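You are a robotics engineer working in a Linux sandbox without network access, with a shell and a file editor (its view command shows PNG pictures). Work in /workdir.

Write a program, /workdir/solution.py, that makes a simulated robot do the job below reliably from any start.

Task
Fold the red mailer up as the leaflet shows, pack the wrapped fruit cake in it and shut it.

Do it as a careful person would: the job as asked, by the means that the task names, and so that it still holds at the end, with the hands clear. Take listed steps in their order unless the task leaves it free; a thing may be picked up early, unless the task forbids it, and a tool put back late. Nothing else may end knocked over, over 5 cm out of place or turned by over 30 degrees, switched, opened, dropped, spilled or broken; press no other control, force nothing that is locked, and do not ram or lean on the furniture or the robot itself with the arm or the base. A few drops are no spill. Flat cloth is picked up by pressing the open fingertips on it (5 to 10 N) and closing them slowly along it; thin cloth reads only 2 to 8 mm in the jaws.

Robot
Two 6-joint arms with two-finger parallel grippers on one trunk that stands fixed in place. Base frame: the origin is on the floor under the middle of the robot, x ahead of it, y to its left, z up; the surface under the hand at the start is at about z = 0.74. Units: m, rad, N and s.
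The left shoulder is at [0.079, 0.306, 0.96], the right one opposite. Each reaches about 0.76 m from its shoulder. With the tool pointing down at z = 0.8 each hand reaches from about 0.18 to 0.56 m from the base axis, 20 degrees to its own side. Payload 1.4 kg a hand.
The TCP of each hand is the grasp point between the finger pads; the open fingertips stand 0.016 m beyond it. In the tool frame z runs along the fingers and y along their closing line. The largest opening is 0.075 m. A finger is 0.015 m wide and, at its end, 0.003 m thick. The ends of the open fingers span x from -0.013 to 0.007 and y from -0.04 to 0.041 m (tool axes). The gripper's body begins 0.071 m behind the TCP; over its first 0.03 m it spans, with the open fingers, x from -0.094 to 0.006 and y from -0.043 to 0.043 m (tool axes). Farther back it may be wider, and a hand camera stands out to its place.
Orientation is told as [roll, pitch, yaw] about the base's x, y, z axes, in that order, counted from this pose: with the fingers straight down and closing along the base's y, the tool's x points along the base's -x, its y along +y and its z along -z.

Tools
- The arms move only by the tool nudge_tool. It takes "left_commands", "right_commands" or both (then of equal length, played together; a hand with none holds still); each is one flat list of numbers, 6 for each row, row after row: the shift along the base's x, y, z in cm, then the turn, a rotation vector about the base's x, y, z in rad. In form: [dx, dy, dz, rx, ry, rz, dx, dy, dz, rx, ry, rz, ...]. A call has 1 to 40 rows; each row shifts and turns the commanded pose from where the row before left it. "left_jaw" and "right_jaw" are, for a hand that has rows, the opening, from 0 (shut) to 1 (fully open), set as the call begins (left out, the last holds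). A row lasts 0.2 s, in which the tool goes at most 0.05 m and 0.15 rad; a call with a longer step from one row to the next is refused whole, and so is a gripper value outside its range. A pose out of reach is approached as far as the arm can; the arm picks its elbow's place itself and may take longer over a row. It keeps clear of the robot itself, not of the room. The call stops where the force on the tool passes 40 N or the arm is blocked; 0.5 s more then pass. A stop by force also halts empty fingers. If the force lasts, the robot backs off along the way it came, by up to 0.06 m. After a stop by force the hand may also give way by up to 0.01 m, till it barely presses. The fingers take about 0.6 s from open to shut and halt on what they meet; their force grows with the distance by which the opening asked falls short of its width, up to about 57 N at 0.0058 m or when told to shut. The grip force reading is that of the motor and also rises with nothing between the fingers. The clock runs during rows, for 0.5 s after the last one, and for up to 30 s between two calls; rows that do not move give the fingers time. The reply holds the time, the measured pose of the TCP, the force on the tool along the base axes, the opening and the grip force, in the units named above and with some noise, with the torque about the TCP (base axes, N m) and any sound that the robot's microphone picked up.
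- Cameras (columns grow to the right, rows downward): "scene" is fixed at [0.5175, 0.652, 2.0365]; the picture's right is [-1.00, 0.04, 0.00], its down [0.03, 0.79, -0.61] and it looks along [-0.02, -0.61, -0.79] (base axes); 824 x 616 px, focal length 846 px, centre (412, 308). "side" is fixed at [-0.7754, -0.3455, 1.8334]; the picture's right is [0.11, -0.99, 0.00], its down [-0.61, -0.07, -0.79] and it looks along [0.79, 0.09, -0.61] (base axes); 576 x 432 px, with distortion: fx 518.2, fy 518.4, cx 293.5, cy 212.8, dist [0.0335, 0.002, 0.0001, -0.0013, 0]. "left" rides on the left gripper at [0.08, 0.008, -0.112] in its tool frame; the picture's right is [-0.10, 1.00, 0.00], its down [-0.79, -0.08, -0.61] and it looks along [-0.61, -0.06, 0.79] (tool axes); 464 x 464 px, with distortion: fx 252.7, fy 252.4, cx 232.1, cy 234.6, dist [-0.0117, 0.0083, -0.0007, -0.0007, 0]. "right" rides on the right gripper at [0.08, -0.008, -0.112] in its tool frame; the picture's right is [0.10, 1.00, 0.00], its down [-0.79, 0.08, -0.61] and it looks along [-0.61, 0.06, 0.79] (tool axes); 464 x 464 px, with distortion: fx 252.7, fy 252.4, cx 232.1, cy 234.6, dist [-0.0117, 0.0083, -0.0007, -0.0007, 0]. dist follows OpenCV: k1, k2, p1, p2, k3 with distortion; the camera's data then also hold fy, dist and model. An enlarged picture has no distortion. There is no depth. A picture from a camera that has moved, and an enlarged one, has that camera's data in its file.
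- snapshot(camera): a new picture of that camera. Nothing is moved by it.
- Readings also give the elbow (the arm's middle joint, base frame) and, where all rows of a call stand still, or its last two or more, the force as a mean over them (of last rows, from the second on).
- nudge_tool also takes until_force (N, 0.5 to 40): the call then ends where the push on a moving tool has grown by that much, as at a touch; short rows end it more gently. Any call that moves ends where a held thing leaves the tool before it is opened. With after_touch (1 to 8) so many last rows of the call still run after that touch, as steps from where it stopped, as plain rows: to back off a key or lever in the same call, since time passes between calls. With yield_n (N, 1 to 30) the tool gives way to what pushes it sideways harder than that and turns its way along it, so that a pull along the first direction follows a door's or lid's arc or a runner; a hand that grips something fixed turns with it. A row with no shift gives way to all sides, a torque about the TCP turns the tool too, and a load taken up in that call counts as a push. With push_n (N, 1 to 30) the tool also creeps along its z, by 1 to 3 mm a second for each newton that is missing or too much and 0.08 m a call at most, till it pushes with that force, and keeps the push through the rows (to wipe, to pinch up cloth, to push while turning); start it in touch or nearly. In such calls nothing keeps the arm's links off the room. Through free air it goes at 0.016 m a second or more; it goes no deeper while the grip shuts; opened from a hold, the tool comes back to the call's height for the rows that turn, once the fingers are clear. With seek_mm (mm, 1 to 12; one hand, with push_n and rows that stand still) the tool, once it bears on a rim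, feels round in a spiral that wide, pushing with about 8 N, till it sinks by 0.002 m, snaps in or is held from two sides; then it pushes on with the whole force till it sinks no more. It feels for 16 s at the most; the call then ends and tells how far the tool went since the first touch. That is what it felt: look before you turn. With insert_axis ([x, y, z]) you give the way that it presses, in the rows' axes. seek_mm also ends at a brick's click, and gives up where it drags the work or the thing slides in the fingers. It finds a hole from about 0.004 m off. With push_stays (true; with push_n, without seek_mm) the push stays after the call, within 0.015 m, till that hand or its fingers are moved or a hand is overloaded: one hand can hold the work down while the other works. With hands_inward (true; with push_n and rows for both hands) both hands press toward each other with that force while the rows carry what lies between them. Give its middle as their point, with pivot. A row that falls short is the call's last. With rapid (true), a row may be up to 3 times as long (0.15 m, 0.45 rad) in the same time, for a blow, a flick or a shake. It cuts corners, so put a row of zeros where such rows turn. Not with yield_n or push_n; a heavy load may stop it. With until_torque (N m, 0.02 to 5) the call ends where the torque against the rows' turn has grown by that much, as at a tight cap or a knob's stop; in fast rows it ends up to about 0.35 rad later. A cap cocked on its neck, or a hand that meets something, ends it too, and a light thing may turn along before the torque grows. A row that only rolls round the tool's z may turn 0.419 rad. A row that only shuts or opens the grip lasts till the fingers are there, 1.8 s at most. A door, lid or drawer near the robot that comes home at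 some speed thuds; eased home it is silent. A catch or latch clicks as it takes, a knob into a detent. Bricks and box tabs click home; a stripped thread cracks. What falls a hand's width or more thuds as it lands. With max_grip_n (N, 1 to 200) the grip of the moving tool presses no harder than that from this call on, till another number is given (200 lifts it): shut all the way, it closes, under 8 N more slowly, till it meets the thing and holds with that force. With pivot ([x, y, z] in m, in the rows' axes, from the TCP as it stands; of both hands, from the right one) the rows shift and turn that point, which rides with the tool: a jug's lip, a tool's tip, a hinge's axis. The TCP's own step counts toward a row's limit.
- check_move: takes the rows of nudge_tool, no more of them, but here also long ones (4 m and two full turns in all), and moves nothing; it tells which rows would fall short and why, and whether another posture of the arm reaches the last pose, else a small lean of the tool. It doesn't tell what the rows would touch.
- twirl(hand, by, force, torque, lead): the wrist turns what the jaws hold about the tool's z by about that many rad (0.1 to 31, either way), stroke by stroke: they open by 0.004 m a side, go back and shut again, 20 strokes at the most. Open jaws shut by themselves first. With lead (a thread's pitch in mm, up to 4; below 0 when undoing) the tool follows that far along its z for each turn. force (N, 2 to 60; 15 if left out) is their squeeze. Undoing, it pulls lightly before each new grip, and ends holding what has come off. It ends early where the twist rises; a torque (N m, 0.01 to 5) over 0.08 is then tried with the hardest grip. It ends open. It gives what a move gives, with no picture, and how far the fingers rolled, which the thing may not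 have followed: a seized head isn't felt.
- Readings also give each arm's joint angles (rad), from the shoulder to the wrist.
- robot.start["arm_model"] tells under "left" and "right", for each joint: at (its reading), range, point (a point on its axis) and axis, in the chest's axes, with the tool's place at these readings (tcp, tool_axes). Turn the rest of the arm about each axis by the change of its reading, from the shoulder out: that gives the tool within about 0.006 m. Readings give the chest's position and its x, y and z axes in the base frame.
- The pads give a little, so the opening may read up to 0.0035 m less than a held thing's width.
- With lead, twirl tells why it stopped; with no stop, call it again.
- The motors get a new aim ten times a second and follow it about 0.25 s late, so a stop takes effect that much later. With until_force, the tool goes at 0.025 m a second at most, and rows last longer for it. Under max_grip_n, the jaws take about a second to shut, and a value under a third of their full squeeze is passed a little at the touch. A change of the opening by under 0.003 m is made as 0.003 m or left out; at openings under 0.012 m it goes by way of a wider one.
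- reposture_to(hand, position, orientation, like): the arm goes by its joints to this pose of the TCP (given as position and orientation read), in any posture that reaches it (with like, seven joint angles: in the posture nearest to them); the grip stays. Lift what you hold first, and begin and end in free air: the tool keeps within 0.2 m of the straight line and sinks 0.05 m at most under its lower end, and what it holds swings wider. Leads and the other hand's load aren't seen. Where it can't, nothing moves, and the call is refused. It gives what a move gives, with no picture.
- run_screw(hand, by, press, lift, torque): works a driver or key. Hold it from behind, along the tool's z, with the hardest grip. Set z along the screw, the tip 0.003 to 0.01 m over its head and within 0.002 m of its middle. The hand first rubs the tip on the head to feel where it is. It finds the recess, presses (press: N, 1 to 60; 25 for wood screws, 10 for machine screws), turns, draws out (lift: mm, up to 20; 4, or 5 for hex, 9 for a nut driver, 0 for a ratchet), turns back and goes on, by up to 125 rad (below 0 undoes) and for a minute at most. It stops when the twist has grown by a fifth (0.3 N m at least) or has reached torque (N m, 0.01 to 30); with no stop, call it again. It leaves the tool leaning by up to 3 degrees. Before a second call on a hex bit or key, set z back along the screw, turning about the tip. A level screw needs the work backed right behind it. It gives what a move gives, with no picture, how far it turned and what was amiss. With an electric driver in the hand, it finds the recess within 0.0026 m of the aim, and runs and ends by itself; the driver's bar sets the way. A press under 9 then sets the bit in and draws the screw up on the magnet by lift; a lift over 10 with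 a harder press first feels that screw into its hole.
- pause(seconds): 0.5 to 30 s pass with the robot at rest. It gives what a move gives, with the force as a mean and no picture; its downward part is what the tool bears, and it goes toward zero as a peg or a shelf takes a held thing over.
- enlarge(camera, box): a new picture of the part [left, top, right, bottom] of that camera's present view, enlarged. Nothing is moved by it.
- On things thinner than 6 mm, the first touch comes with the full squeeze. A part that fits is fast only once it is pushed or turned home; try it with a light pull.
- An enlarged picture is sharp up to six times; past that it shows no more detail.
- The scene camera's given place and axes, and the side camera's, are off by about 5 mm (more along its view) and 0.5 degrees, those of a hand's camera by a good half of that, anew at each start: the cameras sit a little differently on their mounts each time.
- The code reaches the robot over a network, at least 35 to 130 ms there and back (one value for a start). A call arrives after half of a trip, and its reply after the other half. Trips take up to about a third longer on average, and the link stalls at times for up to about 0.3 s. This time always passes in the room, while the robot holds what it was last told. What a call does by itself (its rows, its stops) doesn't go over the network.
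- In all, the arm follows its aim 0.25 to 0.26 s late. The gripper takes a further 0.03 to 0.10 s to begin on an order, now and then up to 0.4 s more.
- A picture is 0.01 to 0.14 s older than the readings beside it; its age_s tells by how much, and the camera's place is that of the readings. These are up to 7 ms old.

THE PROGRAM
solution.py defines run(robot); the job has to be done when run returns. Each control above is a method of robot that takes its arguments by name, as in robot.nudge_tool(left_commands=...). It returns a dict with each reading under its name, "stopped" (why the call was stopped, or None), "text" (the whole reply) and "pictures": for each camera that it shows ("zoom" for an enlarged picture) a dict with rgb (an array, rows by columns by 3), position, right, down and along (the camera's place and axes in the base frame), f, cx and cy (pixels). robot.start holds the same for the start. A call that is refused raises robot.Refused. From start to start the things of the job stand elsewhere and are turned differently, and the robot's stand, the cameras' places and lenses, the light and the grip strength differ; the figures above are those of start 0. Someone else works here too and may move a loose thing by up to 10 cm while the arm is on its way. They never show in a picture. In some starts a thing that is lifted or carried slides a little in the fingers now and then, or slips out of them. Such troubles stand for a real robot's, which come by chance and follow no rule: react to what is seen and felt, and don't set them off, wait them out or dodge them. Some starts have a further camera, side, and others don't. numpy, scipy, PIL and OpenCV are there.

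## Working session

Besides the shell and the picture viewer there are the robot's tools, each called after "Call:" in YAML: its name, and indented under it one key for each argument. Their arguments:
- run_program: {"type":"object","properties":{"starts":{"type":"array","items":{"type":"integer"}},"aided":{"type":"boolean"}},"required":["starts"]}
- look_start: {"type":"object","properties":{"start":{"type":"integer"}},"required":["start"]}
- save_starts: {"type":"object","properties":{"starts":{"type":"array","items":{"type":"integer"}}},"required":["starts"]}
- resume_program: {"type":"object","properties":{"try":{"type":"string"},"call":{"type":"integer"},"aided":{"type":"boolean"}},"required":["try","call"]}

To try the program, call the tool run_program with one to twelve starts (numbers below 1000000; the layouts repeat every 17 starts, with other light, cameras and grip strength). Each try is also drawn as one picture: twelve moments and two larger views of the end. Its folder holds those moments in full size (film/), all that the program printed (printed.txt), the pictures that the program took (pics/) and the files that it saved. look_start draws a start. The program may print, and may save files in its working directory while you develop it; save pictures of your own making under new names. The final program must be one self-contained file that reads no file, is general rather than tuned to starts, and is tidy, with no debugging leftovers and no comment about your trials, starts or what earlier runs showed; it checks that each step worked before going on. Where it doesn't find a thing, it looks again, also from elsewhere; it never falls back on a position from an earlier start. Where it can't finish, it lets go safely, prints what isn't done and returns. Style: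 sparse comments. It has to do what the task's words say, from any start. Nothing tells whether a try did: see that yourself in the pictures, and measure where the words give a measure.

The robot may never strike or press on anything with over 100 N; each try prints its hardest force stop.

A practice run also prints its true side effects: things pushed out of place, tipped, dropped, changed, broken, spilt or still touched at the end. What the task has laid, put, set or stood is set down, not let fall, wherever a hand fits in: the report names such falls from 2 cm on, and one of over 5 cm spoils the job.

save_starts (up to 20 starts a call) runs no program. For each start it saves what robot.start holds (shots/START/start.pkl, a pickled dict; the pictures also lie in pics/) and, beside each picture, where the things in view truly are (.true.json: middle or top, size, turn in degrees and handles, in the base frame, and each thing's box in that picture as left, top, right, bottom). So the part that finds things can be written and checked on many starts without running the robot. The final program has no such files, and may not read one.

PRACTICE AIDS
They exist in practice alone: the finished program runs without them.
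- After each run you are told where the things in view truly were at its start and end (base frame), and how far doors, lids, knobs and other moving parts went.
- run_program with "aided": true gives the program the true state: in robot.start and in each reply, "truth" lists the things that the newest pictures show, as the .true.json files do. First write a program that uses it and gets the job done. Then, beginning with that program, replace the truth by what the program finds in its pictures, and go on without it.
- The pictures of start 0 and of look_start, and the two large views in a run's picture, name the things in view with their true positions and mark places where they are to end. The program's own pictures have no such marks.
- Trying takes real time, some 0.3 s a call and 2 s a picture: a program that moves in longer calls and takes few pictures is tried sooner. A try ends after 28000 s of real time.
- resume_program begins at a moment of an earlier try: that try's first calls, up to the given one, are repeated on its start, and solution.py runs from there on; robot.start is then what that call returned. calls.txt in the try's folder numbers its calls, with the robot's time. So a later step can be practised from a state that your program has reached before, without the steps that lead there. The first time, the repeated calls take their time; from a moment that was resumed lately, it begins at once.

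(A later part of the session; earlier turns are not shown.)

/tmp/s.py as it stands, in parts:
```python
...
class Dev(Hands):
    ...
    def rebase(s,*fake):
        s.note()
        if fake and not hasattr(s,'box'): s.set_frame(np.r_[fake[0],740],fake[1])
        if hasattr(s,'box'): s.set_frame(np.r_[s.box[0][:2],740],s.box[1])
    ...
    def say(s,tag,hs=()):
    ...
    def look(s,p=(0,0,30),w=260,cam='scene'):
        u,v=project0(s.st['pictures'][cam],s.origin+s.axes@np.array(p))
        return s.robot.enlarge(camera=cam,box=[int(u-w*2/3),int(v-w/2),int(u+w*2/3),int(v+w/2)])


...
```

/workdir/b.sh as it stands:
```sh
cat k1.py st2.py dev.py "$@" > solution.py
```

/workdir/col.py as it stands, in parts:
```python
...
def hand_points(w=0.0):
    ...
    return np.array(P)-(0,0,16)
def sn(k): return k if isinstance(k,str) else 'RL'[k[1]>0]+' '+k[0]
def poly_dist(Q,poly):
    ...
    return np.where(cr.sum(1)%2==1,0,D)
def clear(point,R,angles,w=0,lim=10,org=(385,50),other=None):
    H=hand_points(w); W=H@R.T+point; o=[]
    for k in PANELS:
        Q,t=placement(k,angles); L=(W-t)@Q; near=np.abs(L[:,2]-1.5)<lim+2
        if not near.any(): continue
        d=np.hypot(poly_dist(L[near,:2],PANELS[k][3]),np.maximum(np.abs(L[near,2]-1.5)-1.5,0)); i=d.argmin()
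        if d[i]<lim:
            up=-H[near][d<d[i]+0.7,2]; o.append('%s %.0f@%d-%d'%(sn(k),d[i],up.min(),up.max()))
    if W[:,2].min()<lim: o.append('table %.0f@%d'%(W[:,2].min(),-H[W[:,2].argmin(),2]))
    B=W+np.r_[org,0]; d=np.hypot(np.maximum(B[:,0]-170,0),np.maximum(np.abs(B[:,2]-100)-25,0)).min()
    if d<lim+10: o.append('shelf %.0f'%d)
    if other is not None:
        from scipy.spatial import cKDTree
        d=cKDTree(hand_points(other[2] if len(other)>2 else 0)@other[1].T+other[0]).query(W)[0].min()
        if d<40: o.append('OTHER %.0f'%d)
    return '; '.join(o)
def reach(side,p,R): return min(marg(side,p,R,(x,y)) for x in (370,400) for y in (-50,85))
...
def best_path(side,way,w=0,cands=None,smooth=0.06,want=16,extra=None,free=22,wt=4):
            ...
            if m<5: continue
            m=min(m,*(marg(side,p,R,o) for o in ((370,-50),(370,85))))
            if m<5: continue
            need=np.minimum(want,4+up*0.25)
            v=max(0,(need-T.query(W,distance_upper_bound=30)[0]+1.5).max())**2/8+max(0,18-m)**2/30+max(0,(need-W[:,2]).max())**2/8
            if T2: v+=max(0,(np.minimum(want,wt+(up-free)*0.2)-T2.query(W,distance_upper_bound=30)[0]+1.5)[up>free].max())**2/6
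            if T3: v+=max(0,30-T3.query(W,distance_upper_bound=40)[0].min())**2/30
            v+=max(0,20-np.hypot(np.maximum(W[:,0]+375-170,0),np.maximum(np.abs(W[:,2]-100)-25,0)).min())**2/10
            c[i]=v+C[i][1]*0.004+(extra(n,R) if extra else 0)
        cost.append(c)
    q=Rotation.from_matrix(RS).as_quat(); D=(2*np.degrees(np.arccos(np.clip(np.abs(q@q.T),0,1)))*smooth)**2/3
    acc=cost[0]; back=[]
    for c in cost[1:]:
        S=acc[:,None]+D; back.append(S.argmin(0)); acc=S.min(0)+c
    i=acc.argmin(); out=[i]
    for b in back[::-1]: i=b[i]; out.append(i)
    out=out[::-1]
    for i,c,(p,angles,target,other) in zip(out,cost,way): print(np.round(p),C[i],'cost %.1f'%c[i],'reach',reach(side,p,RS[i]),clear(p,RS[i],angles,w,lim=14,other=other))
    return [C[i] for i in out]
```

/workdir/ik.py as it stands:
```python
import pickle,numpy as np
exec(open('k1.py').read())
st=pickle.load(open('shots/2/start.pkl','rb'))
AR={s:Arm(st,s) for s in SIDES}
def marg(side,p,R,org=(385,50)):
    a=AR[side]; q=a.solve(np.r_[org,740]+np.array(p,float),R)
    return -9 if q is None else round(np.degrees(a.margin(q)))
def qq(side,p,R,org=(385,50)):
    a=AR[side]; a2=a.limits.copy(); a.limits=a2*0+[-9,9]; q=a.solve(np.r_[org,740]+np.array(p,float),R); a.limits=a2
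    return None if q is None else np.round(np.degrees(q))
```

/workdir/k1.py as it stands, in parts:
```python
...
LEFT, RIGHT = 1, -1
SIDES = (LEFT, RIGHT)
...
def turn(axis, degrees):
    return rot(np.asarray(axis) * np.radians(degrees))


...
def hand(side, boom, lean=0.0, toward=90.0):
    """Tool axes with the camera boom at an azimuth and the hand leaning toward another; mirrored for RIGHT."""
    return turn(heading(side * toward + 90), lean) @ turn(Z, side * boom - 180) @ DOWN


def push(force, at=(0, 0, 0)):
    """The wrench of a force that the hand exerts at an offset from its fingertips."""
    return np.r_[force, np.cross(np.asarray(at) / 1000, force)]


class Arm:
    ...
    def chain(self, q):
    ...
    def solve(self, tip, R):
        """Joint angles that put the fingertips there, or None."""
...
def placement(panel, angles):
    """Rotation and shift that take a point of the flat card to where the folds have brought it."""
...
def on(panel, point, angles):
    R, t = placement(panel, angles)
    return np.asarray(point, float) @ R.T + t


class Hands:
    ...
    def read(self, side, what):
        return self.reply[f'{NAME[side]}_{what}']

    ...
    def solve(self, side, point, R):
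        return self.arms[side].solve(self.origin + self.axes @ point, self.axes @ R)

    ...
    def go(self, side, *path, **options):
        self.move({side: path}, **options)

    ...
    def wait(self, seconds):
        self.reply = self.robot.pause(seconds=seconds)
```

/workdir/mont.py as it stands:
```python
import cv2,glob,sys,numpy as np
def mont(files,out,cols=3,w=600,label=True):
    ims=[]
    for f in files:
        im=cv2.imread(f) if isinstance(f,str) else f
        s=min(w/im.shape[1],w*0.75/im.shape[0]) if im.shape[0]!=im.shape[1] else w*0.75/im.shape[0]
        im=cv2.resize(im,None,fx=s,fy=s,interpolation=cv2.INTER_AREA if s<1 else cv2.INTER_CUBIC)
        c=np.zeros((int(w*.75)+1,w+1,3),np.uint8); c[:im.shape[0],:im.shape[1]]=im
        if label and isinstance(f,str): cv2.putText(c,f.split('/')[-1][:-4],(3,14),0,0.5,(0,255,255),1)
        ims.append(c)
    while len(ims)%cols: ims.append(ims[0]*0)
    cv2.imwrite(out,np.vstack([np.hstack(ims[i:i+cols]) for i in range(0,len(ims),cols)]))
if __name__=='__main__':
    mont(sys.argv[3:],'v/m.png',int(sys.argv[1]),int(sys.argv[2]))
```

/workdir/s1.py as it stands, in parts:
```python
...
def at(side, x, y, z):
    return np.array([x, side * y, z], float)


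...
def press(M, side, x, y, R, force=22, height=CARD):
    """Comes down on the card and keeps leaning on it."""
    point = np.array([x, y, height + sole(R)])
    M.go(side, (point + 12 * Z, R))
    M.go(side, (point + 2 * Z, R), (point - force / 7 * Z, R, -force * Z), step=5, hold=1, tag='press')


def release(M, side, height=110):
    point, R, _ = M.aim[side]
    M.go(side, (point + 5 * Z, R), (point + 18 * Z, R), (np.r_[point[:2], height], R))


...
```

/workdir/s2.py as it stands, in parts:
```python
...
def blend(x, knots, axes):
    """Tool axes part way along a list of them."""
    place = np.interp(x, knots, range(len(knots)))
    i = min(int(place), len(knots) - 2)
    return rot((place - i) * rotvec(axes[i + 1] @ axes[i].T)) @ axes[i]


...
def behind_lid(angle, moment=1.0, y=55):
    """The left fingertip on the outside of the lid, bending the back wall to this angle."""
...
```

```bash
cd /workdir && cat > s3.py <<'EOF'


def on_ear(M, side, wall, angle, moment=1.0):
    """A fingertip on the outside of an ear, bending it to this angle."""
    ear, sign = (f'{wall} ear', side), 1 if wall == 'back' else -1
    angles = {**M.ang, ear: angle}
    if wall == 'back':
        R = blend(angle, [0, 70, 140], [hand(side, 195, 58, 103), hand(side, 208, 55, 118), hand(side, 215, 54, 130)])
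        height = np.interp(angle, [30, 100], [26, 32])
    else:
        R, height = hand(side, 242, 12, 125), 34
    point = on(ear, (sign * (61.5 + height), side * 141, -4), angles)
    return point, R, moment * 2.1 * placement(ear, angles)[0][:, 2]


def hold_flat(M, side):
    R = hand(side, 170, 8)
    M.go(side, ((0, side * 205, 100), R), jaws=0, max_grip_n=200)
    press(M, side, 0, side * 205, R)


def fold_ear(M, side, wall, top=150):
    start, R, _ = on_ear(M, side, wall, -25, 0)
    if wall == 'back':
        M.go(side, (at(side, 40, 215, 100), R), (at(side, start[0], 200, 45), R), (start, R), tag='at ear')
    else:
        M.go(side, (np.r_[start[:2], 100], R), (start, R), tag='at ear')
    for a0, a1 in ((-10, 50), (60, 100), (110, top)):
        M.go(side, *[on_ear(M, side, wall, a, np.interp(a, [-10, 10], [0, 1])) for a in np.linspace(a0, a1, 5)], tag='ear')
    M.wait(8); M.say('held', [side])
    path = [on_ear(M, side, wall, a, np.interp(a, [85, top], [0, 1])) for a in np.linspace(top - 10, 70, 6)]
    point, R, _ = path[-1]
    M.go(side, *path, (point - 75 * R[:, 2], R), tag='off')
EOF
cat > x3.py <<'EOF'


def run(robot):
    M = Dev(robot, (370, -50), 0)
    M.rebase((388, 70), -6); M.ang.setdefault('front', 81); M.ang.setdefault('back', 81)
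    M.go(LEFT, ((60, 240, 150), hand(LEFT, 180, 45, 120)))
    for s in SIDES:
        hold_flat(M, -s)
        for wall in ('back', 'front'):
            fold_ear(M, s, wall)
        release(M, -s)
        M.look((0, 0, 30), 260)
        M.rebase()
EOF
sh b.sh s1.py s2.py s3.py x3.py; python3 fake.py 2 2>&1 | cut -c1-150 | tail -3
```

```text
ear r[-50 -74 39] e[-6 2 0] F[0 0 -1] w65.0/0
held r[-50 -74 39] e[-6 2 0] F[0 0 -1] w65.0/0
off r[-44 -135 113] e[0 0 0] F[0 0 -1] w65.0/0
```

Call:
resume_program:
  try: "039_start2"
  call: 68
  aided: true

```text
start 2: the program ran to its end; ended at 249 s after 35 calls; force stops 0; side effects: cake box right dust is still touched; picture: runs/040_start2/film.png
truly, at the start (base frame, m): red mailer middle [0.37, -0.065, 0.741], turned -117.0 degrees; wrapped fruit cake middle [0.632, 0.167, 0.759], turned 20.0 degrees; red mailer inside top [0.374, -0.066, 0.743], turned -117.0 degrees; red mailer left front ear middle [0.35, 0.095, 0.741], turned to -0.0 degrees (shut 90.0, open 0.0); red mailer right outer wall middle [0.306, -0.189, 0.741], turned to 0.0 degrees (shut 90.0, open 0.0); red mailer right front ear middle [0.228, -0.14, 0.741], turned to -0.0 degrees (shut 90.0, open 0.0); red mailer right wall top middle [0.29, -0.22, 0.741], turned to 0.0 degrees (shut 90.0, open 0.0); red mailer front wall middle [0.288, -0.022, 0.741], turned to 0.0 degrees (shut 90.0, open 0.0); red mailer right inner wall middle [0.275, -0.25, 0.741], turned to 0.0 degrees (shut 90.0, open 0.0); red mailer right back ear middle [0.391, -0.224, 0.741], turned to 0.0 degrees (shut 90.0, open 0.0); red mailer left outer wall middle [0.435, 0.06, 0.741], turned to 0.0 degrees (shut 90.0, open 0.0); red mailer left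 wall top middle [0.451, 0.091, 0.741], turned to 0.0 degrees (shut 90.0, open 0.0); red mailer back wall middle [0.453, -0.107, 0.741], turned to -0.0 degrees (shut 90.0, open 0.0); red mailer left inner wall middle [0.466, 0.121, 0.741], turned to 0.0 degrees (shut 90.0, open 0.0); red mailer right lid wing middle [0.48, -0.256, 0.741], turned to 0.0 degrees (shut 90.0, open 0.0); red mailer lid middle [0.534, -0.149, 0.741], turned to -0.0 degrees (shut 90.0, open 0.0)
truly, at the end (base frame, m): red mailer middle [0.306, 0.11, 0.741], turned -117.0 degrees; wrapped fruit cake middle [0.613, 0.366, 0.759], turned 0.0 degrees; red mailer inside top [0.309, 0.108, 0.743], turned -117.0 degrees; red mailer right lid wing middle [0.319, -0.032, 0.864], turned to 1.4 degrees (shut 90.0, open 0.0); red mailer left lid wing middle [0.43, 0.182, 0.864], turned to 1.1 degrees (shut 90.0, open 0.0); red mailer right back ear middle [0.3, -0.035, 0.772], turned to 8.4 degrees (shut 90.0, open 0.0); red mailer left inner wall middle [0.401, 0.296, 0.742], turned to 0.1 degrees (shut 90.0, open 0.0); red mailer left wall top middle [0.386, 0.266, 0.742], turned to -0.0 degrees (shut 90.0, open 0.0); red mailer left back ear middle [0.39, 0.19, 0.775], turned to 79.4 degrees (shut 90.0, open 0.0); red mailer left front ear middle [0.321, 0.225, 0.775], turned to 81.5 degrees (shut 90.0, open 0.0); red mailer left outer wall middle [0.37, 0.235, 0.742], turned to 0.0 degrees (shut 90.0, open 0.0); red mailer lid middle [0.375, 0.075, 0.863], turned to 0.3 degrees (shut 90.0, open 0.0); red mailer right outer wall middle [0.241, -0.014, 0.742], turned to 0.4 degrees (shut 90.0, open 0.0); red mailer right wall top middle [0.225, -0.045, 0.742], turned to -0.3 degrees (shut 90.0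, open 0.0); red mailer tuck flap middle [0.385, 0.069, 0.95], turned to 0.8 degrees (shut 90.0, open 0.0); red mailer right inner wall middle [0.21, -0.076, 0.742], turned to -0.4 degrees (shut 90.0, open 0.0)
truly, parts that move: red mailer left front ear turns from 90 (shut) to 0 (open) degrees: -0 at the start, -0.9 to 138.9 on the way, 81.5 at the end; red mailer right outer wall turns from 90 (shut) to 0 (open) degrees: 0 at the start, -2 to 2.1 on the way, 0.4 at the end; red mailer right front ear turns from 90 (shut) to 0 (open) degrees: -0 at the start, -0.9 to 11.3 on the way, 11.1 at the end; red mailer right wall top turns from 90 (shut) to 0 (open) degrees: 0 at the start, -1.5 to 1.6 on the way, -0.3 at the end; red mailer front wall turns from 90 (shut) to 0 (open) degrees: 0 at the start, 0 to 90.9 on the way, 69.8 at the end; red mailer right inner wall turns from 90 (shut) to 0 (open) degrees: 0 at the start, -1.5 to 1.3 on the way, -0.4 at the end; red mailer right back ear turns from 90 (shut) to 0 (open) degrees: 0 at the start, -7.3 to 21.8 on the way, 8.4 at the end; red mailer left outer wall turns from 90 (shut) to 0 (open) degrees: 0 at the start, -9.5 to 0 on the way, 0 at the end
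press r[0 -210 -1] e[0 -5 -2] F[1 0 18] w0.0/43 box[0 0 1] 0/0 fr=81 ba=80
at ear l[86 134 24] e[0 -1 0] F[1 1 1] w0.0/43 box[0 0 2] 0/0
ear l[43 129 34] e[1 -3 1] F[2 0 -1] w0.0/43 box[-1 0 4] 1/2 Lbe=40 ba=86
ear l[28 102 38] e[0 -2 1] F[0 1 -1] w0.0/43 box[-1 0 2] 1/0 Lbe=93 ba=80
ear l[47 76 38] e[3 -1 1] F[0 0 0] w0.0/44 box[-1 0 1] 1/0 Lbe=135 ba=63
held l[47 76 38] e[3 -1 1] F[0 1 0] w0.0/43
off l[19 176 83] e[1 -1 -2] F[-1 -1 0] w0.0/43 box[-1 0 2] 1/0 Lbe=80
at ear l[-84 134 32] e[2 -1 0] F[-1 1 1] w0.0/43 Lfe=3
ear l[-43 130 40] e[0 -3 1] F[-2 1 0] w0.0/43 box[-1 0 4] 1/1 fr=91 Lfe=42
ear l[-28 101 35] e[-4 -3 0] F[-1 2 0] w0.0/43 box[-1 0 1] 1/0 Lfe=100
ear l[-43 75 34] e[-4 -2 -2] F[1 0 0] w0.0/43 box[-1 0 2] 1/0 fr=72 Lfe=138
held l[-43 74 34] e[-4 -2 -2] F[1 1 0] w0.0/43
off l[-49 133 116] e[2 -2 -2] F[0 0 -1] w0.0/43 fr=70 Lfe=82
press l[1 206 -2] e[1 1 -2] F[2 0 22] w0.0/43 box[0 0 7] -0/4 Lo=-4
at ear r[91 -135 18] e[0 1 2] F[0 0 1] w0.0/43 Rbe=3 ba=65
ear r[49 -132 39] e[-2 1 2] F[2 -2 -1] w0.0/43 box[-8 2 14] -2/9 Rbe=21 ba=80
ear r[31 -102 44] e[0 2 4] F[0 0 -2] w0.0/43 box[-29 9 23] -6/16 Li=2 Lo=-9
ear r[48 -76 42] e[5 0 6] F[-1 -1 0] w0.0/44 box[-35 11 27] -8/19 Rbe=18 Ro=-2
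held r[48 -76 42] e[5 0 6] F[0 -1 1] w0.0/43
off r[5 -178 79] e[0 -1 0] F[1 1 -1] w0.0/43 box[-80 32 47] -23/47 Rfe=2 Rbe=8 ba=83 Lo=-3
at ear r[-91 -137 25] e[1 -2 -2] F[1 0 2] w0.0/43 box[-90 38 25] -24/35 Rfe=11
ear r[-46 -126 44] e[5 6 2] F[-1 -1 1] w0.0/43 box[-90 38 25] -24/36
ear r[-41 -98 49] e[-2 6 3] F[-1 0 0] w0.0/43
ear r[-58 -74 43] e[-6 2 2] F[0 -2 1] w0.0/43 box[-90 38 26] -24/36 ba=86
held r[-58 -74 43] e[-6 2 2] F[0 -1 0] w0.0/43
off r[-53 -135 117] e[0 0 -1] F[0 0 -1] w0.0/43
```

```bash
cd /workdir
python3 - <<'EOF'
s=open('s3.py').read()
a=s.index("def hold_flat"); b=s.index("def fold_ear")
s=s[:a]+'''def hold_flat(M, side):
    y, R = (80, hand(LEFT, 90, 30)) if side == LEFT else (-205, hand(RIGHT, 170, 8))
    M.go(side, ((0, y, 100), R), jaws=0, max_grip_n=200)
    press(M, side, 0, y, R)


'''+s[b:]+'''

def square_wall(M, wall):
    """Pushes a wall upright from outside."""
    sign = 1 if wall == 'back' else -1
    R = hand(LEFT, 195, 56, 103) if wall == 'back' else hand(LEFT, 100, 15, 160)

    def finger(angle, y=85):
        return on(wall, (sign * 104, y, -7), {wall: angle})

    way = [(at(LEFT, 40, 215, 100), R), (finger(50, 200), R)] if wall == 'back' else [(np.r_[finger(50)[:2], 100], R)]
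    M.go(LEFT, *way, (finger(50), R), tag='at wall')
    M.go(LEFT, (finger(75), R), (finger(95), R, -sign * 3 * X), hold=5, step=15, tag='squared')
    M.go(LEFT, (finger(75), R), (finger(50), R), *way[::-1], tag='off')
'''
open('s3.py','w').write(s)
EOF
cat > x3.py <<'EOF'


def run(robot):
    M = Dev(robot, (370, -50), 0)
    M.rebase((388, 70), -6); M.ang.setdefault('front', 81); M.ang.setdefault('back', 81)
    M.go(LEFT, ((60, 240, 150), hand(LEFT, 180, 45, 120)), ((-10, 190, 130), hand(LEFT, 100, 30)))
    for s in (RIGHT, LEFT):
        hold_flat(M, -s)
        for wall in ('back', 'front'):
            fold_ear(M, s, wall)
        if s == LEFT:
            square_wall(M, 'front'); square_wall(M, 'back')
        release(M, -s)
        if s == RIGHT: M.go(LEFT, ((-10, 190, 130), None))
        M.rebase()
    M.look((0, 0, 30), 260)
EOF
sh b.sh s1.py s2.py s3.py x3.py; python3 fake.py 2 2>&1 | cut -c1-150 | tail -3
cat > t3.py <<'EOF'
exec(open('ik.py').read()); exec(open('col.py').read())
for f in ('s1.py','s2.py','s3.py'): exec(open(f).read())
class M: ang={'front':81,'back':81}
o=(np.array([0,80,5.]),hand(LEFT,90,30)); print(clear(*o,M.ang,lim=25),reach(LEFT,*o))
for wall in ('back','front'):
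    p,R,f=on_ear(M,RIGHT,wall,150); print(clear(p,R,{**M.ang,(wall+' ear',-1):140},other=o))
for a in (50,70,90):
    p=on('back',(104,85,-7),{'back':a}); R=hand(LEFT,195,56,103); print(p.round(),clear(p,R,{'back':max(a,65),('back ear',1):80},lim=14),reach(LEFT,p,R))
    p=on('front',(-104,85,-7),{'front':a}); R=hand(LEFT,100,15,160); print(p.round(),clear(p,R,{'front':max(a,65),('front ear',1):80},lim=14),reach(LEFT,p,R))
EOF
python3 t3.py
```

```text
at wall l[95 85 29] e[0 0 0] F[0 0 1] w65.0/0
squared l[61 84 44] e[-6 -1 0] F[0 0 1] w65.0/0
off l[40 215 100] e[0 0 0] F[0 0 1] w65.0/0
floor 0@0-0; L outer 19@9-15; table 2@0 44
R back ear 0@0-9; R wing 1@78-78
R front ear 0@0-24
[95. 85. 29.] back 0@27-33; lid 9@30-33; L back ear 0@30-33; L wing 0@42-98 33
[-95.  85.  29.] front 1@24-24; L front ear 12@27-33 29
[84. 85. 39.] back 0@3-27; lid 6@21-24; L back ear 0@21-30; L wing 0@33-98 33
[-84.  85.  39.] front 0@6-21; L front ear 10@18-24 31
[70. 85. 44.] back 0@3-24; lid 3@21-24; L back ear 0@21-27; L wing 0@30-98 33
[-70.  85.  44.] front 2@3-18; L front ear 13@3-21 34
```

```bash
cd /workdir && python3 - <<'EOF'
s=open('s3.py').read()
a=s.index("def square_wall")
s=s[:a]+'''def square_walls(M):
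    """Pushes both walls upright again."""
    R = hand(LEFT, 100, 15, 160)
    low, high = (on('front', (-104, 80, -6), {'front': a}) for a in (50, 95))
    M.go(LEFT, (np.r_[low[:2], 100], R), (low, R))
    M.go(LEFT, (high, R, 2 * X), hold=5, step=15, tag='squared')
    M.go(LEFT, (low, R), (np.r_[low[:2], 110], R), ((0, 210, 170), hand(LEFT, 170, 40, 120)), behind_lid(52, 0, 175), behind_lid(52, 0), tag='behind')
    M.go(LEFT, *[behind_lid(a, 0.3) for a in (65, 80, 95)], hold=5, tag='squared')
    M.go(LEFT, behind_lid(80, 0), behind_lid(68, 0), behind_lid(68, 0, 180), tag='off')
'''
s=s.replace("hand(side, 215, 54, 130)","hand(side, 222, 54, 138)")
open('s3.py','w').write(s)
s=open('x3.py').read().replace("square_wall(M, 'front'); square_wall(M, 'back')","square_walls(M)")
open('x3.py','w').write(s)
EOF
sh b.sh s1.py s2.py s3.py x3.py; python3 fake.py 2 2>&1 | cut -c1-150 | tail -3
```

```text
behind l[204 55 155] e[0 0 0] F[0 0 1] w65.0/0
squared l[46 55 198] e[-1 0 0] F[0 0 1] w65.0/0
off l[153 180 184] e[0 0 0] F[0 0 1] w65.0/0
```

Call:
resume_program:
  try: "039_start2"
  call: 68
  aided: true

```text
start 2: the program ran to its end; ended at 274 s after 40 calls; force stops 0; side effects: none; picture: runs/041_start2/film.png
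truly, at the start (base frame, m): red mailer middle [0.37, -0.065, 0.741], turned -117.0 degrees; wrapped fruit cake middle [0.632, 0.167, 0.759], turned 20.0 degrees; red mailer inside top [0.374, -0.066, 0.743], turned -117.0 degrees; red mailer left front ear middle [0.35, 0.095, 0.741], turned to -0.0 degrees (shut 90.0, open 0.0); red mailer right outer wall middle [0.306, -0.189, 0.741], turned to 0.0 degrees (shut 90.0, open 0.0); red mailer right front ear middle [0.228, -0.14, 0.741], turned to -0.0 degrees (shut 90.0, open 0.0); red mailer right wall top middle [0.29, -0.22, 0.741], turned to 0.0 degrees (shut 90.0, open 0.0); red mailer front wall middle [0.288, -0.022, 0.741], turned to 0.0 degrees (shut 90.0, open 0.0); red mailer right inner wall middle [0.275, -0.25, 0.741], turned to 0.0 degrees (shut 90.0, open 0.0); red mailer right back ear middle [0.391, -0.224, 0.741], turned to 0.0 degrees (shut 90.0, open 0.0); red mailer left outer wall middle [0.435, 0.06, 0.741], turned to 0.0 degrees (shut 90.0, open 0.0); red mailer left wall top middle [0.451, 0.091, 0.741], turned to 0.0 degrees (shut 90.0, open 0.0); red mailer back wall middle [0.453, -0.107, 0.741], turned to -0.0 degrees (shut 90.0, open 0.0); red mailer left inner wall middle [0.466, 0.121, 0.741], turned to 0.0 degrees (shut 90.0, open 0.0); red mailer right lid wing middle [0.48, -0.256, 0.741], turned to 0.0 degrees (shut 90.0, open 0.0); red mailer lid middle [0.534, -0.149, 0.741], turned to -0.0 degrees (shut 90.0, open 0.0)
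truly, at the end (base frame, m): red mailer middle [0.392, 0.068, 0.741], turned -97.0 degrees; wrapped fruit cake middle [0.613, 0.366, 0.759], turned 0.0 degrees; red mailer inside top [0.396, 0.067, 0.743], turned -97.0 degrees; red mailer left lid wing middle [0.495, 0.177, 0.862], turned to 0.5 degrees (shut 90.0, open 0.0); red mailer right lid wing middle [0.468, -0.062, 0.862], turned to 0.9 degrees (shut 90.0, open 0.0); red mailer right inner wall middle [0.369, -0.14, 0.742], turned to 0.5 degrees (shut 90.0, open 0.0); red mailer right wall top middle [0.373, -0.106, 0.742], turned to -0.5 degrees (shut 90.0, open 0.0); red mailer right back ear middle [0.422, -0.043, 0.777], turned to 86.3 degrees (shut 90.0, open 0.0); red mailer right front ear middle [0.341, -0.033, 0.776], turned to 87.8 degrees (shut 90.0, open 0.0); red mailer right outer wall middle [0.376, -0.071, 0.742], turned to 0.0 degrees (shut 90.0, open 0.0); red mailer tuck flap middle [0.501, 0.055, 0.947], turned to 1.1 degrees (shut 90.0, open 0.0); red mailer left back ear middle [0.447, 0.172, 0.777], turned to 80.0 degrees (shut 90.0, open 0.0); red mailer lid middle [0.482, 0.058, 0.861], turned to 0.9 degrees (shut 90.0, open 0.0); red mailer front wall middle [0.326, 0.075, 0.772], turned to 80.6 degrees (shut 90.0, open 0.0); red mailer back wall middle [0.461, 0.06, 0.772], turned to 76.2 degrees (shut 90.0, open 0.0); red mailer left inner wall middle [0.416, 0.276, 0.742], turned to 0.0 degrees (shut 90.0, open 0.0)
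truly, parts that move: red mailer left front ear turns from 90 (shut) to 0 (open) degrees: -0 at the start, -14.6 to 145.2 on the way, 85.9 at the end; red mailer right outer wall turns from 90 (shut) to 0 (open) degrees: 0 at the start, -1.4 to 1.4 on the way, 0 at the end; red mailer right front ear turns from 90 (shut) to 0 (open) degrees: -0 at the start, -0.8 to 148.4 on the way, 87.8 at the end; red mailer right wall top turns from 90 (shut) to 0 (open) degrees: 0 at the start, -0.5 to 0.6 on the way, -0.5 at the end; red mailer front wall turns from 90 (shut) to 0 (open) degrees: 0 at the start, 0 to 90.5 on the way, 80.6 at the end; red mailer right inner wall turns from 90 (shut) to 0 (open) degrees: 0 at the start, 0 to 0.8 on the way, 0.5 at the end; red mailer right back ear turns from 90 (shut) to 0 (open) degrees: 0 at the start, -0.7 to 147 on the way, 86.3 at the end; red mailer left outer wall turns from 90 (shut) to 0 (open) degrees: 0 at the start, 0 to 0.8 on the way, 0.2 at the end
eft forearm leant on something, up to 14 N>
at ear r[87 -136 25] e[1 0 2] F[0 -1 -1] w0.0/43 box[0 0 2] 0/0 Rbe=3 <the left forearm leant on something, up to 12 N>
ear r[40 -131 35] e[-3 1 2] F[2 -1 -2] w0.0/43 Rbe=62 <the left forearm leant on something, up to 11 N>
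ear r[30 -102 42] e[-1 2 3] F[1 -1 -1] w0.0/43 Rbe=103 <the left forearm leant on something, up to 9 N>
ear r[46 -77 38] e[2 0 1] F[-2 -1 2] w0.0/43 Rbe=147 <the left forearm leant on something, up to 8 N>
held r[46 -76 39] e[2 1 2] F[-1 -1 1] w0.0/44 box[0 0 1] 0/0 <the left forearm leant on something, up to 10 N>
off r[6 -177 79] e[0 0 0] F[0 0 -2] w0.0/42 Rbe=86 <the left forearm leant on something, up to 10 N>
at ear r[-85 -133 33] e[2 2 1] F[0 1 1] w0.0/43 <the left forearm leant on something, up to 10 N>
ear r[-44 -134 38] e[-1 -2 -1] F[-3 -2 0] w0.0/43 box[1 0 2] 0/0 Rfe=32 fr=90 <the left forearm leant on something, up to 9 N>
ear r[-31 -105 36] e[-5 -1 0] F[0 -2 1] w0.0/43 Rfe=104 <the left forearm leant on something, up to 9 N>
ear r[-44 -75 37] e[-5 2 1] F[1 0 0] w0.0/43 Rfe=148 fr=71 <the left forearm leant on something, up to 9 N>
held r[-45 -75 37] e[-5 1 0] F[1 0 0] w0.0/43 <the left forearm leant on something, up to 9 N>
off r[-51 -137 117] e[0 -2 -1] F[1 0 -1] w0.0/43 Rfe=88 fr=68 <the left forearm leant on something, up to 8 N>
 <the left forearm leant on something, up to 7 N>
press r[-1 -209 -1] e[-1 -4 -2] F[0 0 20] w0.0/43 box[0 0 2] -0/0
at ear l[87 135 22] e[1 0 -2] F[1 0 0] w0.0/43
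ear l[43 130 33] e[0 -2 1] F[1 2 -1] w0.0/43 box[-2 0 4] -0/1 Lbe=41 ba=85
ear l[27 101 37] e[-1 -3 1] F[0 1 0] w0.0/43 box[-2 0 1] -0/0 Lbe=94 ba=80
ear l[46 77 38] e[1 0 1] F[-1 1 1] w0.0/43 Lbe=136 ba=68
held l[46 77 38] e[1 0 1] F[-1 1 1] w0.0/43
off l[14 174 81] e[0 -3 -3] F[0 0 -1] w0.0/43 Lbe=80
at ear l[-109 135 27] e[-16 -1 1] F[-3 1 5] w0.0/42 box[4 -2 3] -2/0 fr=39 Lfe=-15
ear l[-71 130 43] e[2 -2 1] F[0 1 0] w0.0/43 box[4 -2 1] -2/0 fr=78 Lfe=6
ear l[-36 104 41] e[-3 0 -1] F[-1 2 1] w0.0/43 box[4 -2 2] -2/0 fr=90 Lfe=98
ear l[-42 75 34] e[-4 -2 -2] F[3 1 -1] w0.0/43 box[4 -2 1] -2/0 fr=69 Lfe=145
held l[-43 75 34] e[-4 -2 -1] F[1 1 0] w0.0/44 box[3 -2 1] -2/0
off l[-51 135 116] e[2 0 -2] F[0 0 -1] w0.0/43 fr=66 Lfe=86
squared l[-61 78 47] e[5 -2 3] F[-2 0 0] w0.0/43 box[3 -2 2] -2/0 fr=90
behind l[205 57 153] e[0 2 -2] F[0 0 0] w0.0/43 fr=81
squared l[50 54 198] e[3 -1 1] F[2 0 0] w0.0/43 fl=2 li=9 ba=92
off l[153 180 184] e[-1 0 -1] F[-2 -2 0] w0.0/43 box[3 -2 1] -2/0 li=1 ba=76
```

```bash
cd /workdir && head -5 runs/041_start2/printed.txt | cut -c1-250; ls runs/041_start2/film; python3 mont.py 2 800 runs/041_start2/film/07_*.png runs/041_start2/pics/*zoom.png
```

```text
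press l[4 87 0] e[4 7 -3] F[-4 0 15] w0.0/43 box[0 0 1] 0/0 fr=81 ba=80 <the left forearm leant on something, up to 14 N>
at ear r[87 -136 25] e[1 0 2] F[0 -1 -1] w0.0/43 box[0 0 2] 0/0 Rbe=3 <the left forearm leant on something, up to 12 N>
ear r[40 -131 35] e[-3 1 2] F[2 -1 -2] w0.0/43 Rbe=62 <the left forearm leant on something, up to 11 N>
ear r[30 -102 42] e[-1 2 3] F[1 -1 -1] w0.0/43 Rbe=103 <the left forearm leant on something, up to 9 N>
ear r[46 -77 38] e[2 0 1] F[-2 -1 2] w0.0/43 Rbe=147 <the left forearm leant on something, up to 8 N>
00_156s.png
01_165s.png
02_173s.png
03_184s.png
04_193s.png
05_204s.png
06_204s.png
07_218s.png
08_232s.png
09_250s.png
10_265s.png
11_274s.png
```

View /workdir/v/m.png

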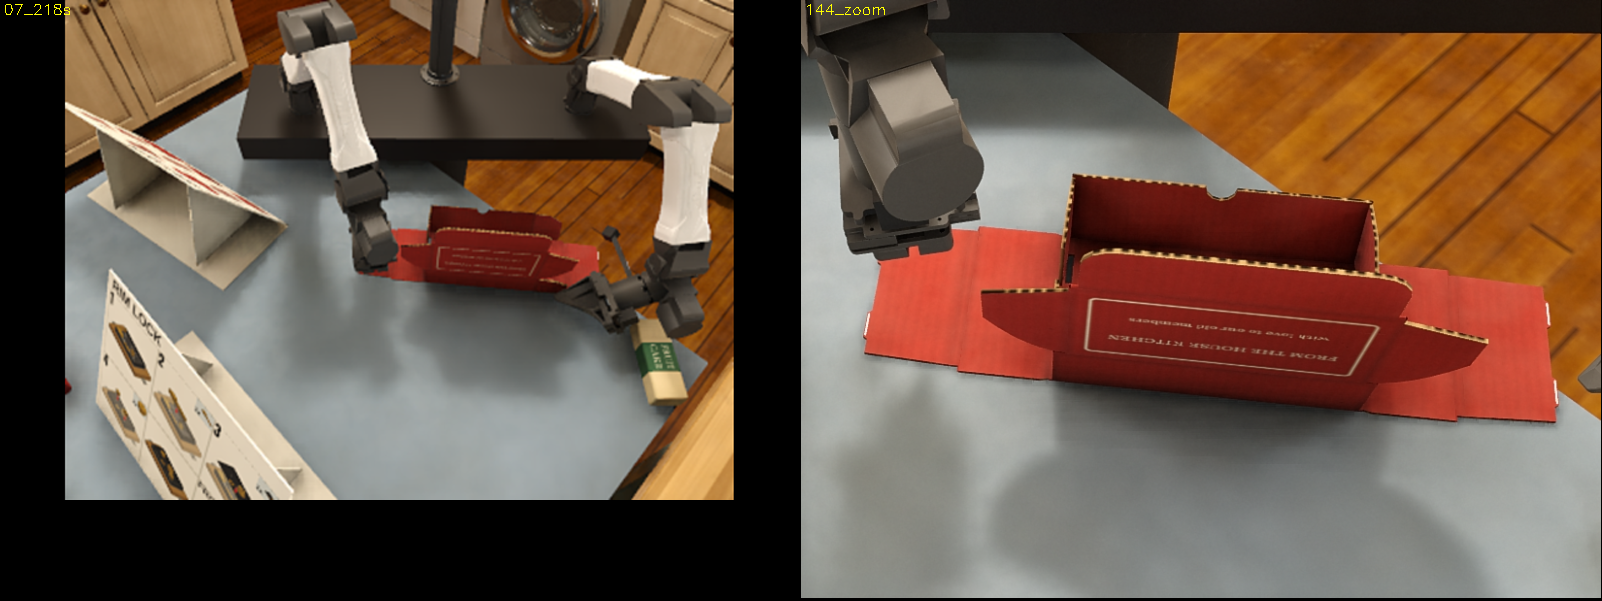

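```bash
cd /workdir && python3 mont.py 2 800 runs/041_start2/film/02_*.png runs/041_start2/film/04_*.png; python3 - <<'EOF'
exec(open('/workdir/ik.py').read())
a=AR[1]
for nm,p,R in (('hold',(0,80,3),turn(Z,-6)@hand(LEFT,90,30)),('front',(-124,78,-20),turn(Y,-20)@hand(LEFT,90,25)),('front2',(-30,78,40),hand(LEFT,90,25))):
    q=a.solve(np.r_[388,70,740]+np.array(p,float),R); print(nm,np.degrees(q).round()); print(a.chain(q)[2].round())
EOF
```

```text
hold [ 16.  34. 117.  24.  61. -78.]
[[  60.  300.  919.]
 [  79.  294.  960.]
 [ 220.  253. 1180.]
 [ 386.  205.  997.]
 [ 431.  192.  927.]
 [ 392.  185.  892.]]
front [ 39.  21. 166. -38.  82. -53.]
[[  60.  300.  919.]
 [  76.  287.  960.]
 [ 148.  228. 1207.]
 [ 172.  209.  956.]
 [ 227.  164.  913.]
 [ 212.  170.  863.]]
front2 [ 21.  22. 124.  25.  67. -67.]
[[  60.  300.  919.]
 [  79.  293.  960.]
 [ 171.  257. 1205.]
 [ 346.  190. 1037.]
 [ 394.  171.  970.]
 [ 358.  170.  932.]]
```

View /workdir/v/m.png

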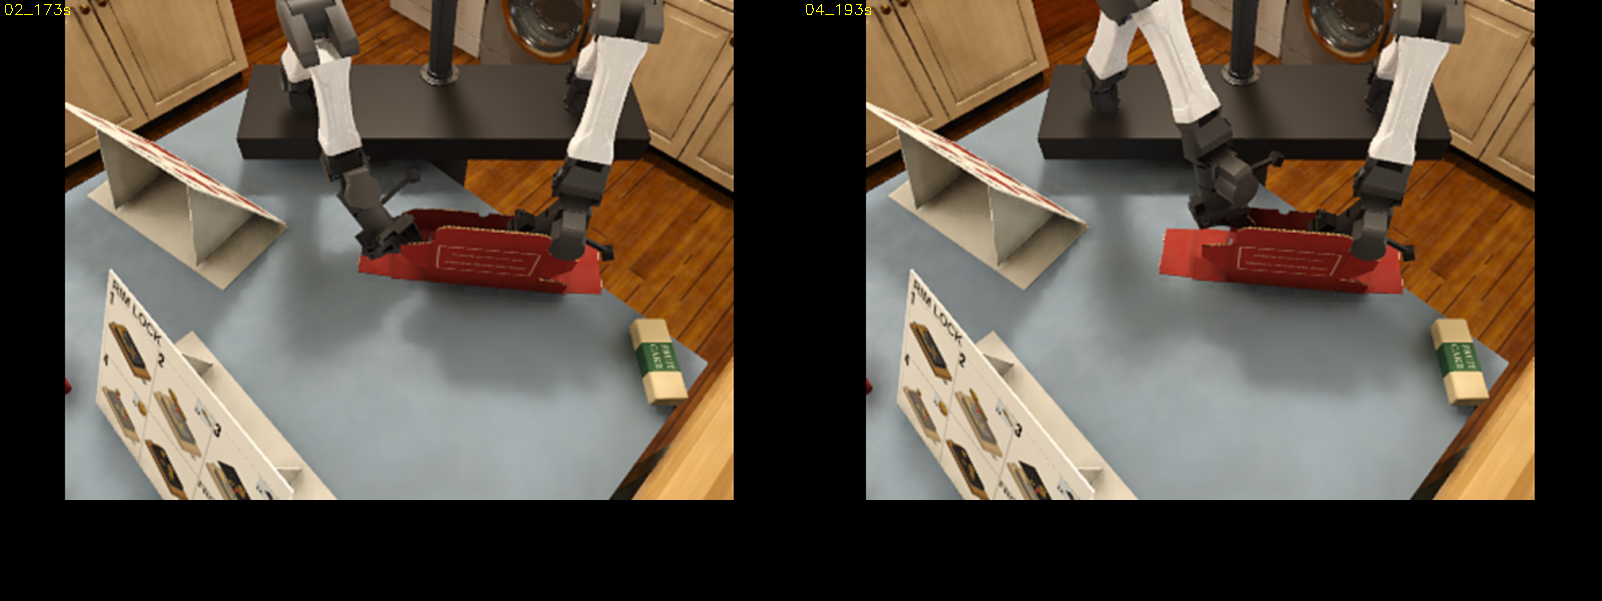

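```bash
cd /workdir
python3 - <<'EOF'
s=open('col.py').read()
s=s.replace("def sn(k)",'''BALL=np.array([v for v in np.random.RandomState(0).randn(160,3)]); BALL/=np.linalg.norm(BALL,axis=1)[:,None]
def wrist_points(side,p,R,orgs=((385,-50),(385,85))):
    o=[np.zeros((0,3))]
    for org in orgs:
        q=AR[side].solve(np.r_[org,740]+np.array(p,float),R)
        if q is None: continue
        P=AR[side].chain(q)[2]-np.r_[org,740]
        o+=[P[4]+52*BALL,P[3]+45*BALL,P[5]+40*BALL,P[3]*.75+P[2]*.25+38*BALL]
    return np.vstack(o)
def sn(k)''')
s=s.replace("def clear(point,R,angles,w=0,lim=10,org=(385,50),other=None):\n    H=hand_points(w); W=H@R.T+point; o=[]",
"def clear(point,R,angles,w=0,lim=10,org=(385,50),other=None,side=1):\n    H=hand_points(w); W=H@R.T+point; o=[]\n    V=wrist_points(side,point,R); W=np.vstack([W,V]); H=np.vstack([H,0*V-999])")
s=s.replace("B=W+np.r_[org,0]; d=np.hypot","B=W[H[:,0]>-900]+np.r_[org,0]; d=np.hypot")
s=s.replace("            c[i]=v+C[i][1]","            V=wrist_points(side,p,R)[::2]; v+=max(0,want-min(T.query(V,distance_upper_bound=30)[0].min(),T2.query(V,distance_upper_bound=30)[0].min() if T2 else 99))**2/8\n            c[i]=v+C[i][1]")
s=s.replace("lim=14,other=other))","lim=14,other=other,side=side))")
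open('col.py','w').write(s)
EOF
cat > s4.py <<'EOF'


def inside(side):
    return hand(side, 180, 22, 180)


def hold_floor(M, side):
    M.go(side, ((-30, side * 66, 110), inside(side)), ((-18, side * 66, 45), inside(side)), jaws=0, max_grip_n=200)
    press(M, side, -8, side * 66, inside(side))


def leave_floor(M, side):
    point, R, _ = M.aim[side]
    M.go(side, (point + 5 * Z, R), (point + (-10, 0, 45), R), (point + (-25, 0, 110), R))


def under_side(side, angle, moment=1.0):
    outer = ('outer', side)
    angles = {outer: angle, ('rim', side): 4 * moment, ('inner', side): 4 * moment}
    point = on(('inner', side), (-12, side * 215, np.interp(angle, [10, 60], [-16, -4])), angles)
    return point, hand(side, 185, 55, 97), moment * 1.5 * placement(outer, angles)[0][:, 2]


def roll_path(side):
    """The inner fingertip's way over the top of a side wall and down its inside, with the force it needs."""
    for a in (40, 55, 70, 85):
        yield at(side, -8, 108 + 133 * np.cos(np.radians(a)) + 8, 133 * np.sin(np.radians(a)) - 18), at(side, 0, -1.3 * (a > 45), 0)
    for a in (0, 20, 40, 60, 80, 100, 115):
        s, c = np.sin(np.radians(a)), np.cos(np.radians(a))
        yield at(side, -8, 106 - 47 * s + 3 * c, 66 + 47 * c + 3 * s), 3.2 * at(side, 0, -c, -s)


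def roll_side(M, side, gap=54):
    R, half = inside(side), at(side, 0, gap / 2 + 1.5, 0)
    path = [(point + half, R, push(force, -half)) for point, force in roll_path(side)]
    M.go(side, (np.r_[path[0][0][:2], 150], R), path[0], jaws=gap, tag='outside')
    for i, j in ((1, 5), (5, 8), (8, 10), (10, 11)):
        M.go(side, *path[i:j], step=20, hold=1, tag='roll')
    M.look((0, side * 90, 40), 160)
    M.go(side, (at(side, -8, 111 - gap / 2, 30), R, -2 * Z), step=15, hold=1, tag='down')
    for w in (42, 30, 20):
        M.go(side, (at(side, -8, 110 - w / 2, 26), R), jaws=w, hold=2, tag='close')
    M.look((0, side * 90, 40), 160)
    M.go(side, (at(side, -8, 105, 26), R), jaws=0, max_grip_n=30, hold=6, tag='squeeze')
    M.go(side, (at(side, -8, 105, 23), R, -12 * Z), hold=4, tag='seat')
    M.look((0, side * 90, 40), 160)
EOF
cat > t4.py <<'EOF'
exec(open('ik.py').read()); exec(open('col.py').read())
for f in ('s1.py','s2.py','s3.py','s4.py'): exec(open(f).read())
A={'front':81,'back':85,**{(w+' ear',s):88 for w in ('front','back') for s in SIDES}}
print(clear(np.array([0,80,3.]),hand(LEFT,90,30),{'back':80},lim=20))
for s in SIDES:
  o=(np.array([-8,-s*66,5.]),inside(-s)); print('holder',clear(*o,A,lim=20,side=-s),reach(-s,*o))
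  for a in (0,45,90):
    p,R,_=under_side(s,a); print(a,p.round(),clear(p,R,{**A,('outer',s):a},lim=20,side=s,other=o),reach(s,p,R))
  for p,f in roll_path(s):
    p=p+at(s,0,28.5,0); print(p.round(),clear(p,inside(s),A,54,lim=20,side=s,other=o),reach(s,p,inside(s)))
EOF
python3 t4.py
```

```text
floor 0@0-3; lid 9@999-999; flap 11@999-999; L outer 18@9-18; L wing 4@999-999; table 0@0
holder floor 0@0-0; lid 12@63-63; R front ear 11@78-78; R wing 13@63-63; table 3@0 50
0 [-12. 217. -10.] L inner 0@12-24; table -13@0 33
45 [-12. 187.  75.] L inner 0@0-21 34
90 [-12. 108. 109.] L inner 0@0-6; L wing 9@60-60 33
[ -8. 246.  67.]  39
[ -8. 221.  91.]  41
[ -8. 190. 107.]  44
[ -8. 156. 114.]  46
[ -8. 138. 113.]  47
[ -8. 121. 111.]  48
[ -8. 107. 104.]  48
[-8. 95. 92.] lid 20@63-63; flap 20@63-63 48
[-8. 89. 77.] lid 18@63-63; L wing 18@63-63 47
[-8. 88. 61.] lid 17@63-63; L front ear 7@0-0; L back ear 18@0-0; L wing 17@63-63 45
[-8. 91. 49.] lid 16@63-63; L front ear 9@0-12; L back ear 15@0-6; L wing 16@63-63 44
holder floor 0@0-0; lid 12@63-63; L front ear 11@78-78; L wing 13@63-63; table 3@0 44
0 [ -12. -217.  -10.] R inner 0@12-24; table -13@0 34
45 [ -12. -187.   75.] R inner 0@0-21 34
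90 [ -12. -108.  109.] R inner 0@0-6; R wing 9@60-60 33
[  -8. -246.   67.]  39
[  -8. -221.   91.]  42
[  -8. -190.  107.]  45
[  -8. -156.  114.]  48
[  -8. -138.  113.]  50
[  -8. -121.  111.]  49
[  -8. -107.  104.]  48
[ -8. -95.  92.] lid 20@63-63; flap 20@63-63 50
[ -8. -89.  77.] lid 18@63-63; R wing 18@63-63 51
[ -8. -88.  61.] lid 17@63-63; R front ear 7@0-0; R back ear 18@0-0; R wing 17@63-63 50
[ -8. -91.  49.] lid 16@63-63; R front ear 9@0-12; R back ear 15@0-6; R wing 16@63-63 48
```

```bash
cd /workdir && sed -i 's/return hand(side, 180, 22, 180)/return hand(side, 180, 24, 180)/; s/press(M, side, -8, side \* 66/press(M, side, -13, side * 62/; s/(-30, side \* 66, 110), inside(side)), ((-18, side \* 66, 45)/(-35, side * 62, 110), inside(side)), ((-22, side * 62, 45)/' s4.py
cat > x4.py <<'EOF'


def run(robot):
    M = Dev(robot, (370, -50), 0)
    M.rebase((392, 68), -7); M.ang.setdefault('front', 81); M.ang.setdefault('back', 81)
    s = LEFT
    p, R, _ = under_side(s, 0)
    M.go(LEFT, ((60, 240, 150), hand(LEFT, 180, 45, 110)), (p + (0, 50, 60), R), (p + (0, 50, 0), R))
    hold_floor(M, -s)
    M.go(s, (p, R), tag='under')
    M.go(s, *[under_side(s, a) for a in np.linspace(10, 88, 8)], tag='raised')
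    M.wait(3)
    M.go(s, *[under_side(s, a, f) for a, f in ((75, .6), (60, .3), (45, 0), (30, 0))], (at(s, -12, 270, 70), R), (at(s, -12, 260, 150), R), tag='off')
    roll_side(M, s)
    M.go(s, (at(s, -8, 105, 26), None), jaws=30, hold=4, tag='let go')
    M.go(s, (at(s, -30, 105, 110), None), tag='up')
    leave_floor(M, -s)
    M.look((0, 60, 40), 200)
EOF
sh b.sh s1.py s2.py s3.py s4.py x4.py; python3 fake.py 2 2>&1 | cut -c1-150 | tail -3; tail -2 runs/041_start2/calls.txt
```

```text
  File "/workdir/solution.py", line 201, in postures
    raise Trouble(f'the {NAME[side]} hand cannot reach {np.round(p)}')
<run_path>.Trouble: the left hand cannot reach [-12. 260. 150.]
107 274.2 s nudge_tool
108 274.4 s enlarge
```

```bash
cd /workdir && sed -i 's/(at(s, -12, 260, 150), R), tag/(at(s, -12, 260, 130), inside(s)), tag/' x4.py; sh b.sh s1.py s2.py s3.py s4.py x4.py; python3 fake.py 2 2>&1 | cut -c1-150 | tail -3
```

```text
seat l[-23 108 15] e[-15 3 -8] F[0 0 1] w65.0/0
let go l[-8 105 26] e[0 0 0] F[0 0 1] w30.0/0
up l[-30 105 110] e[0 0 0] F[0 0 1] w30.0/0
```

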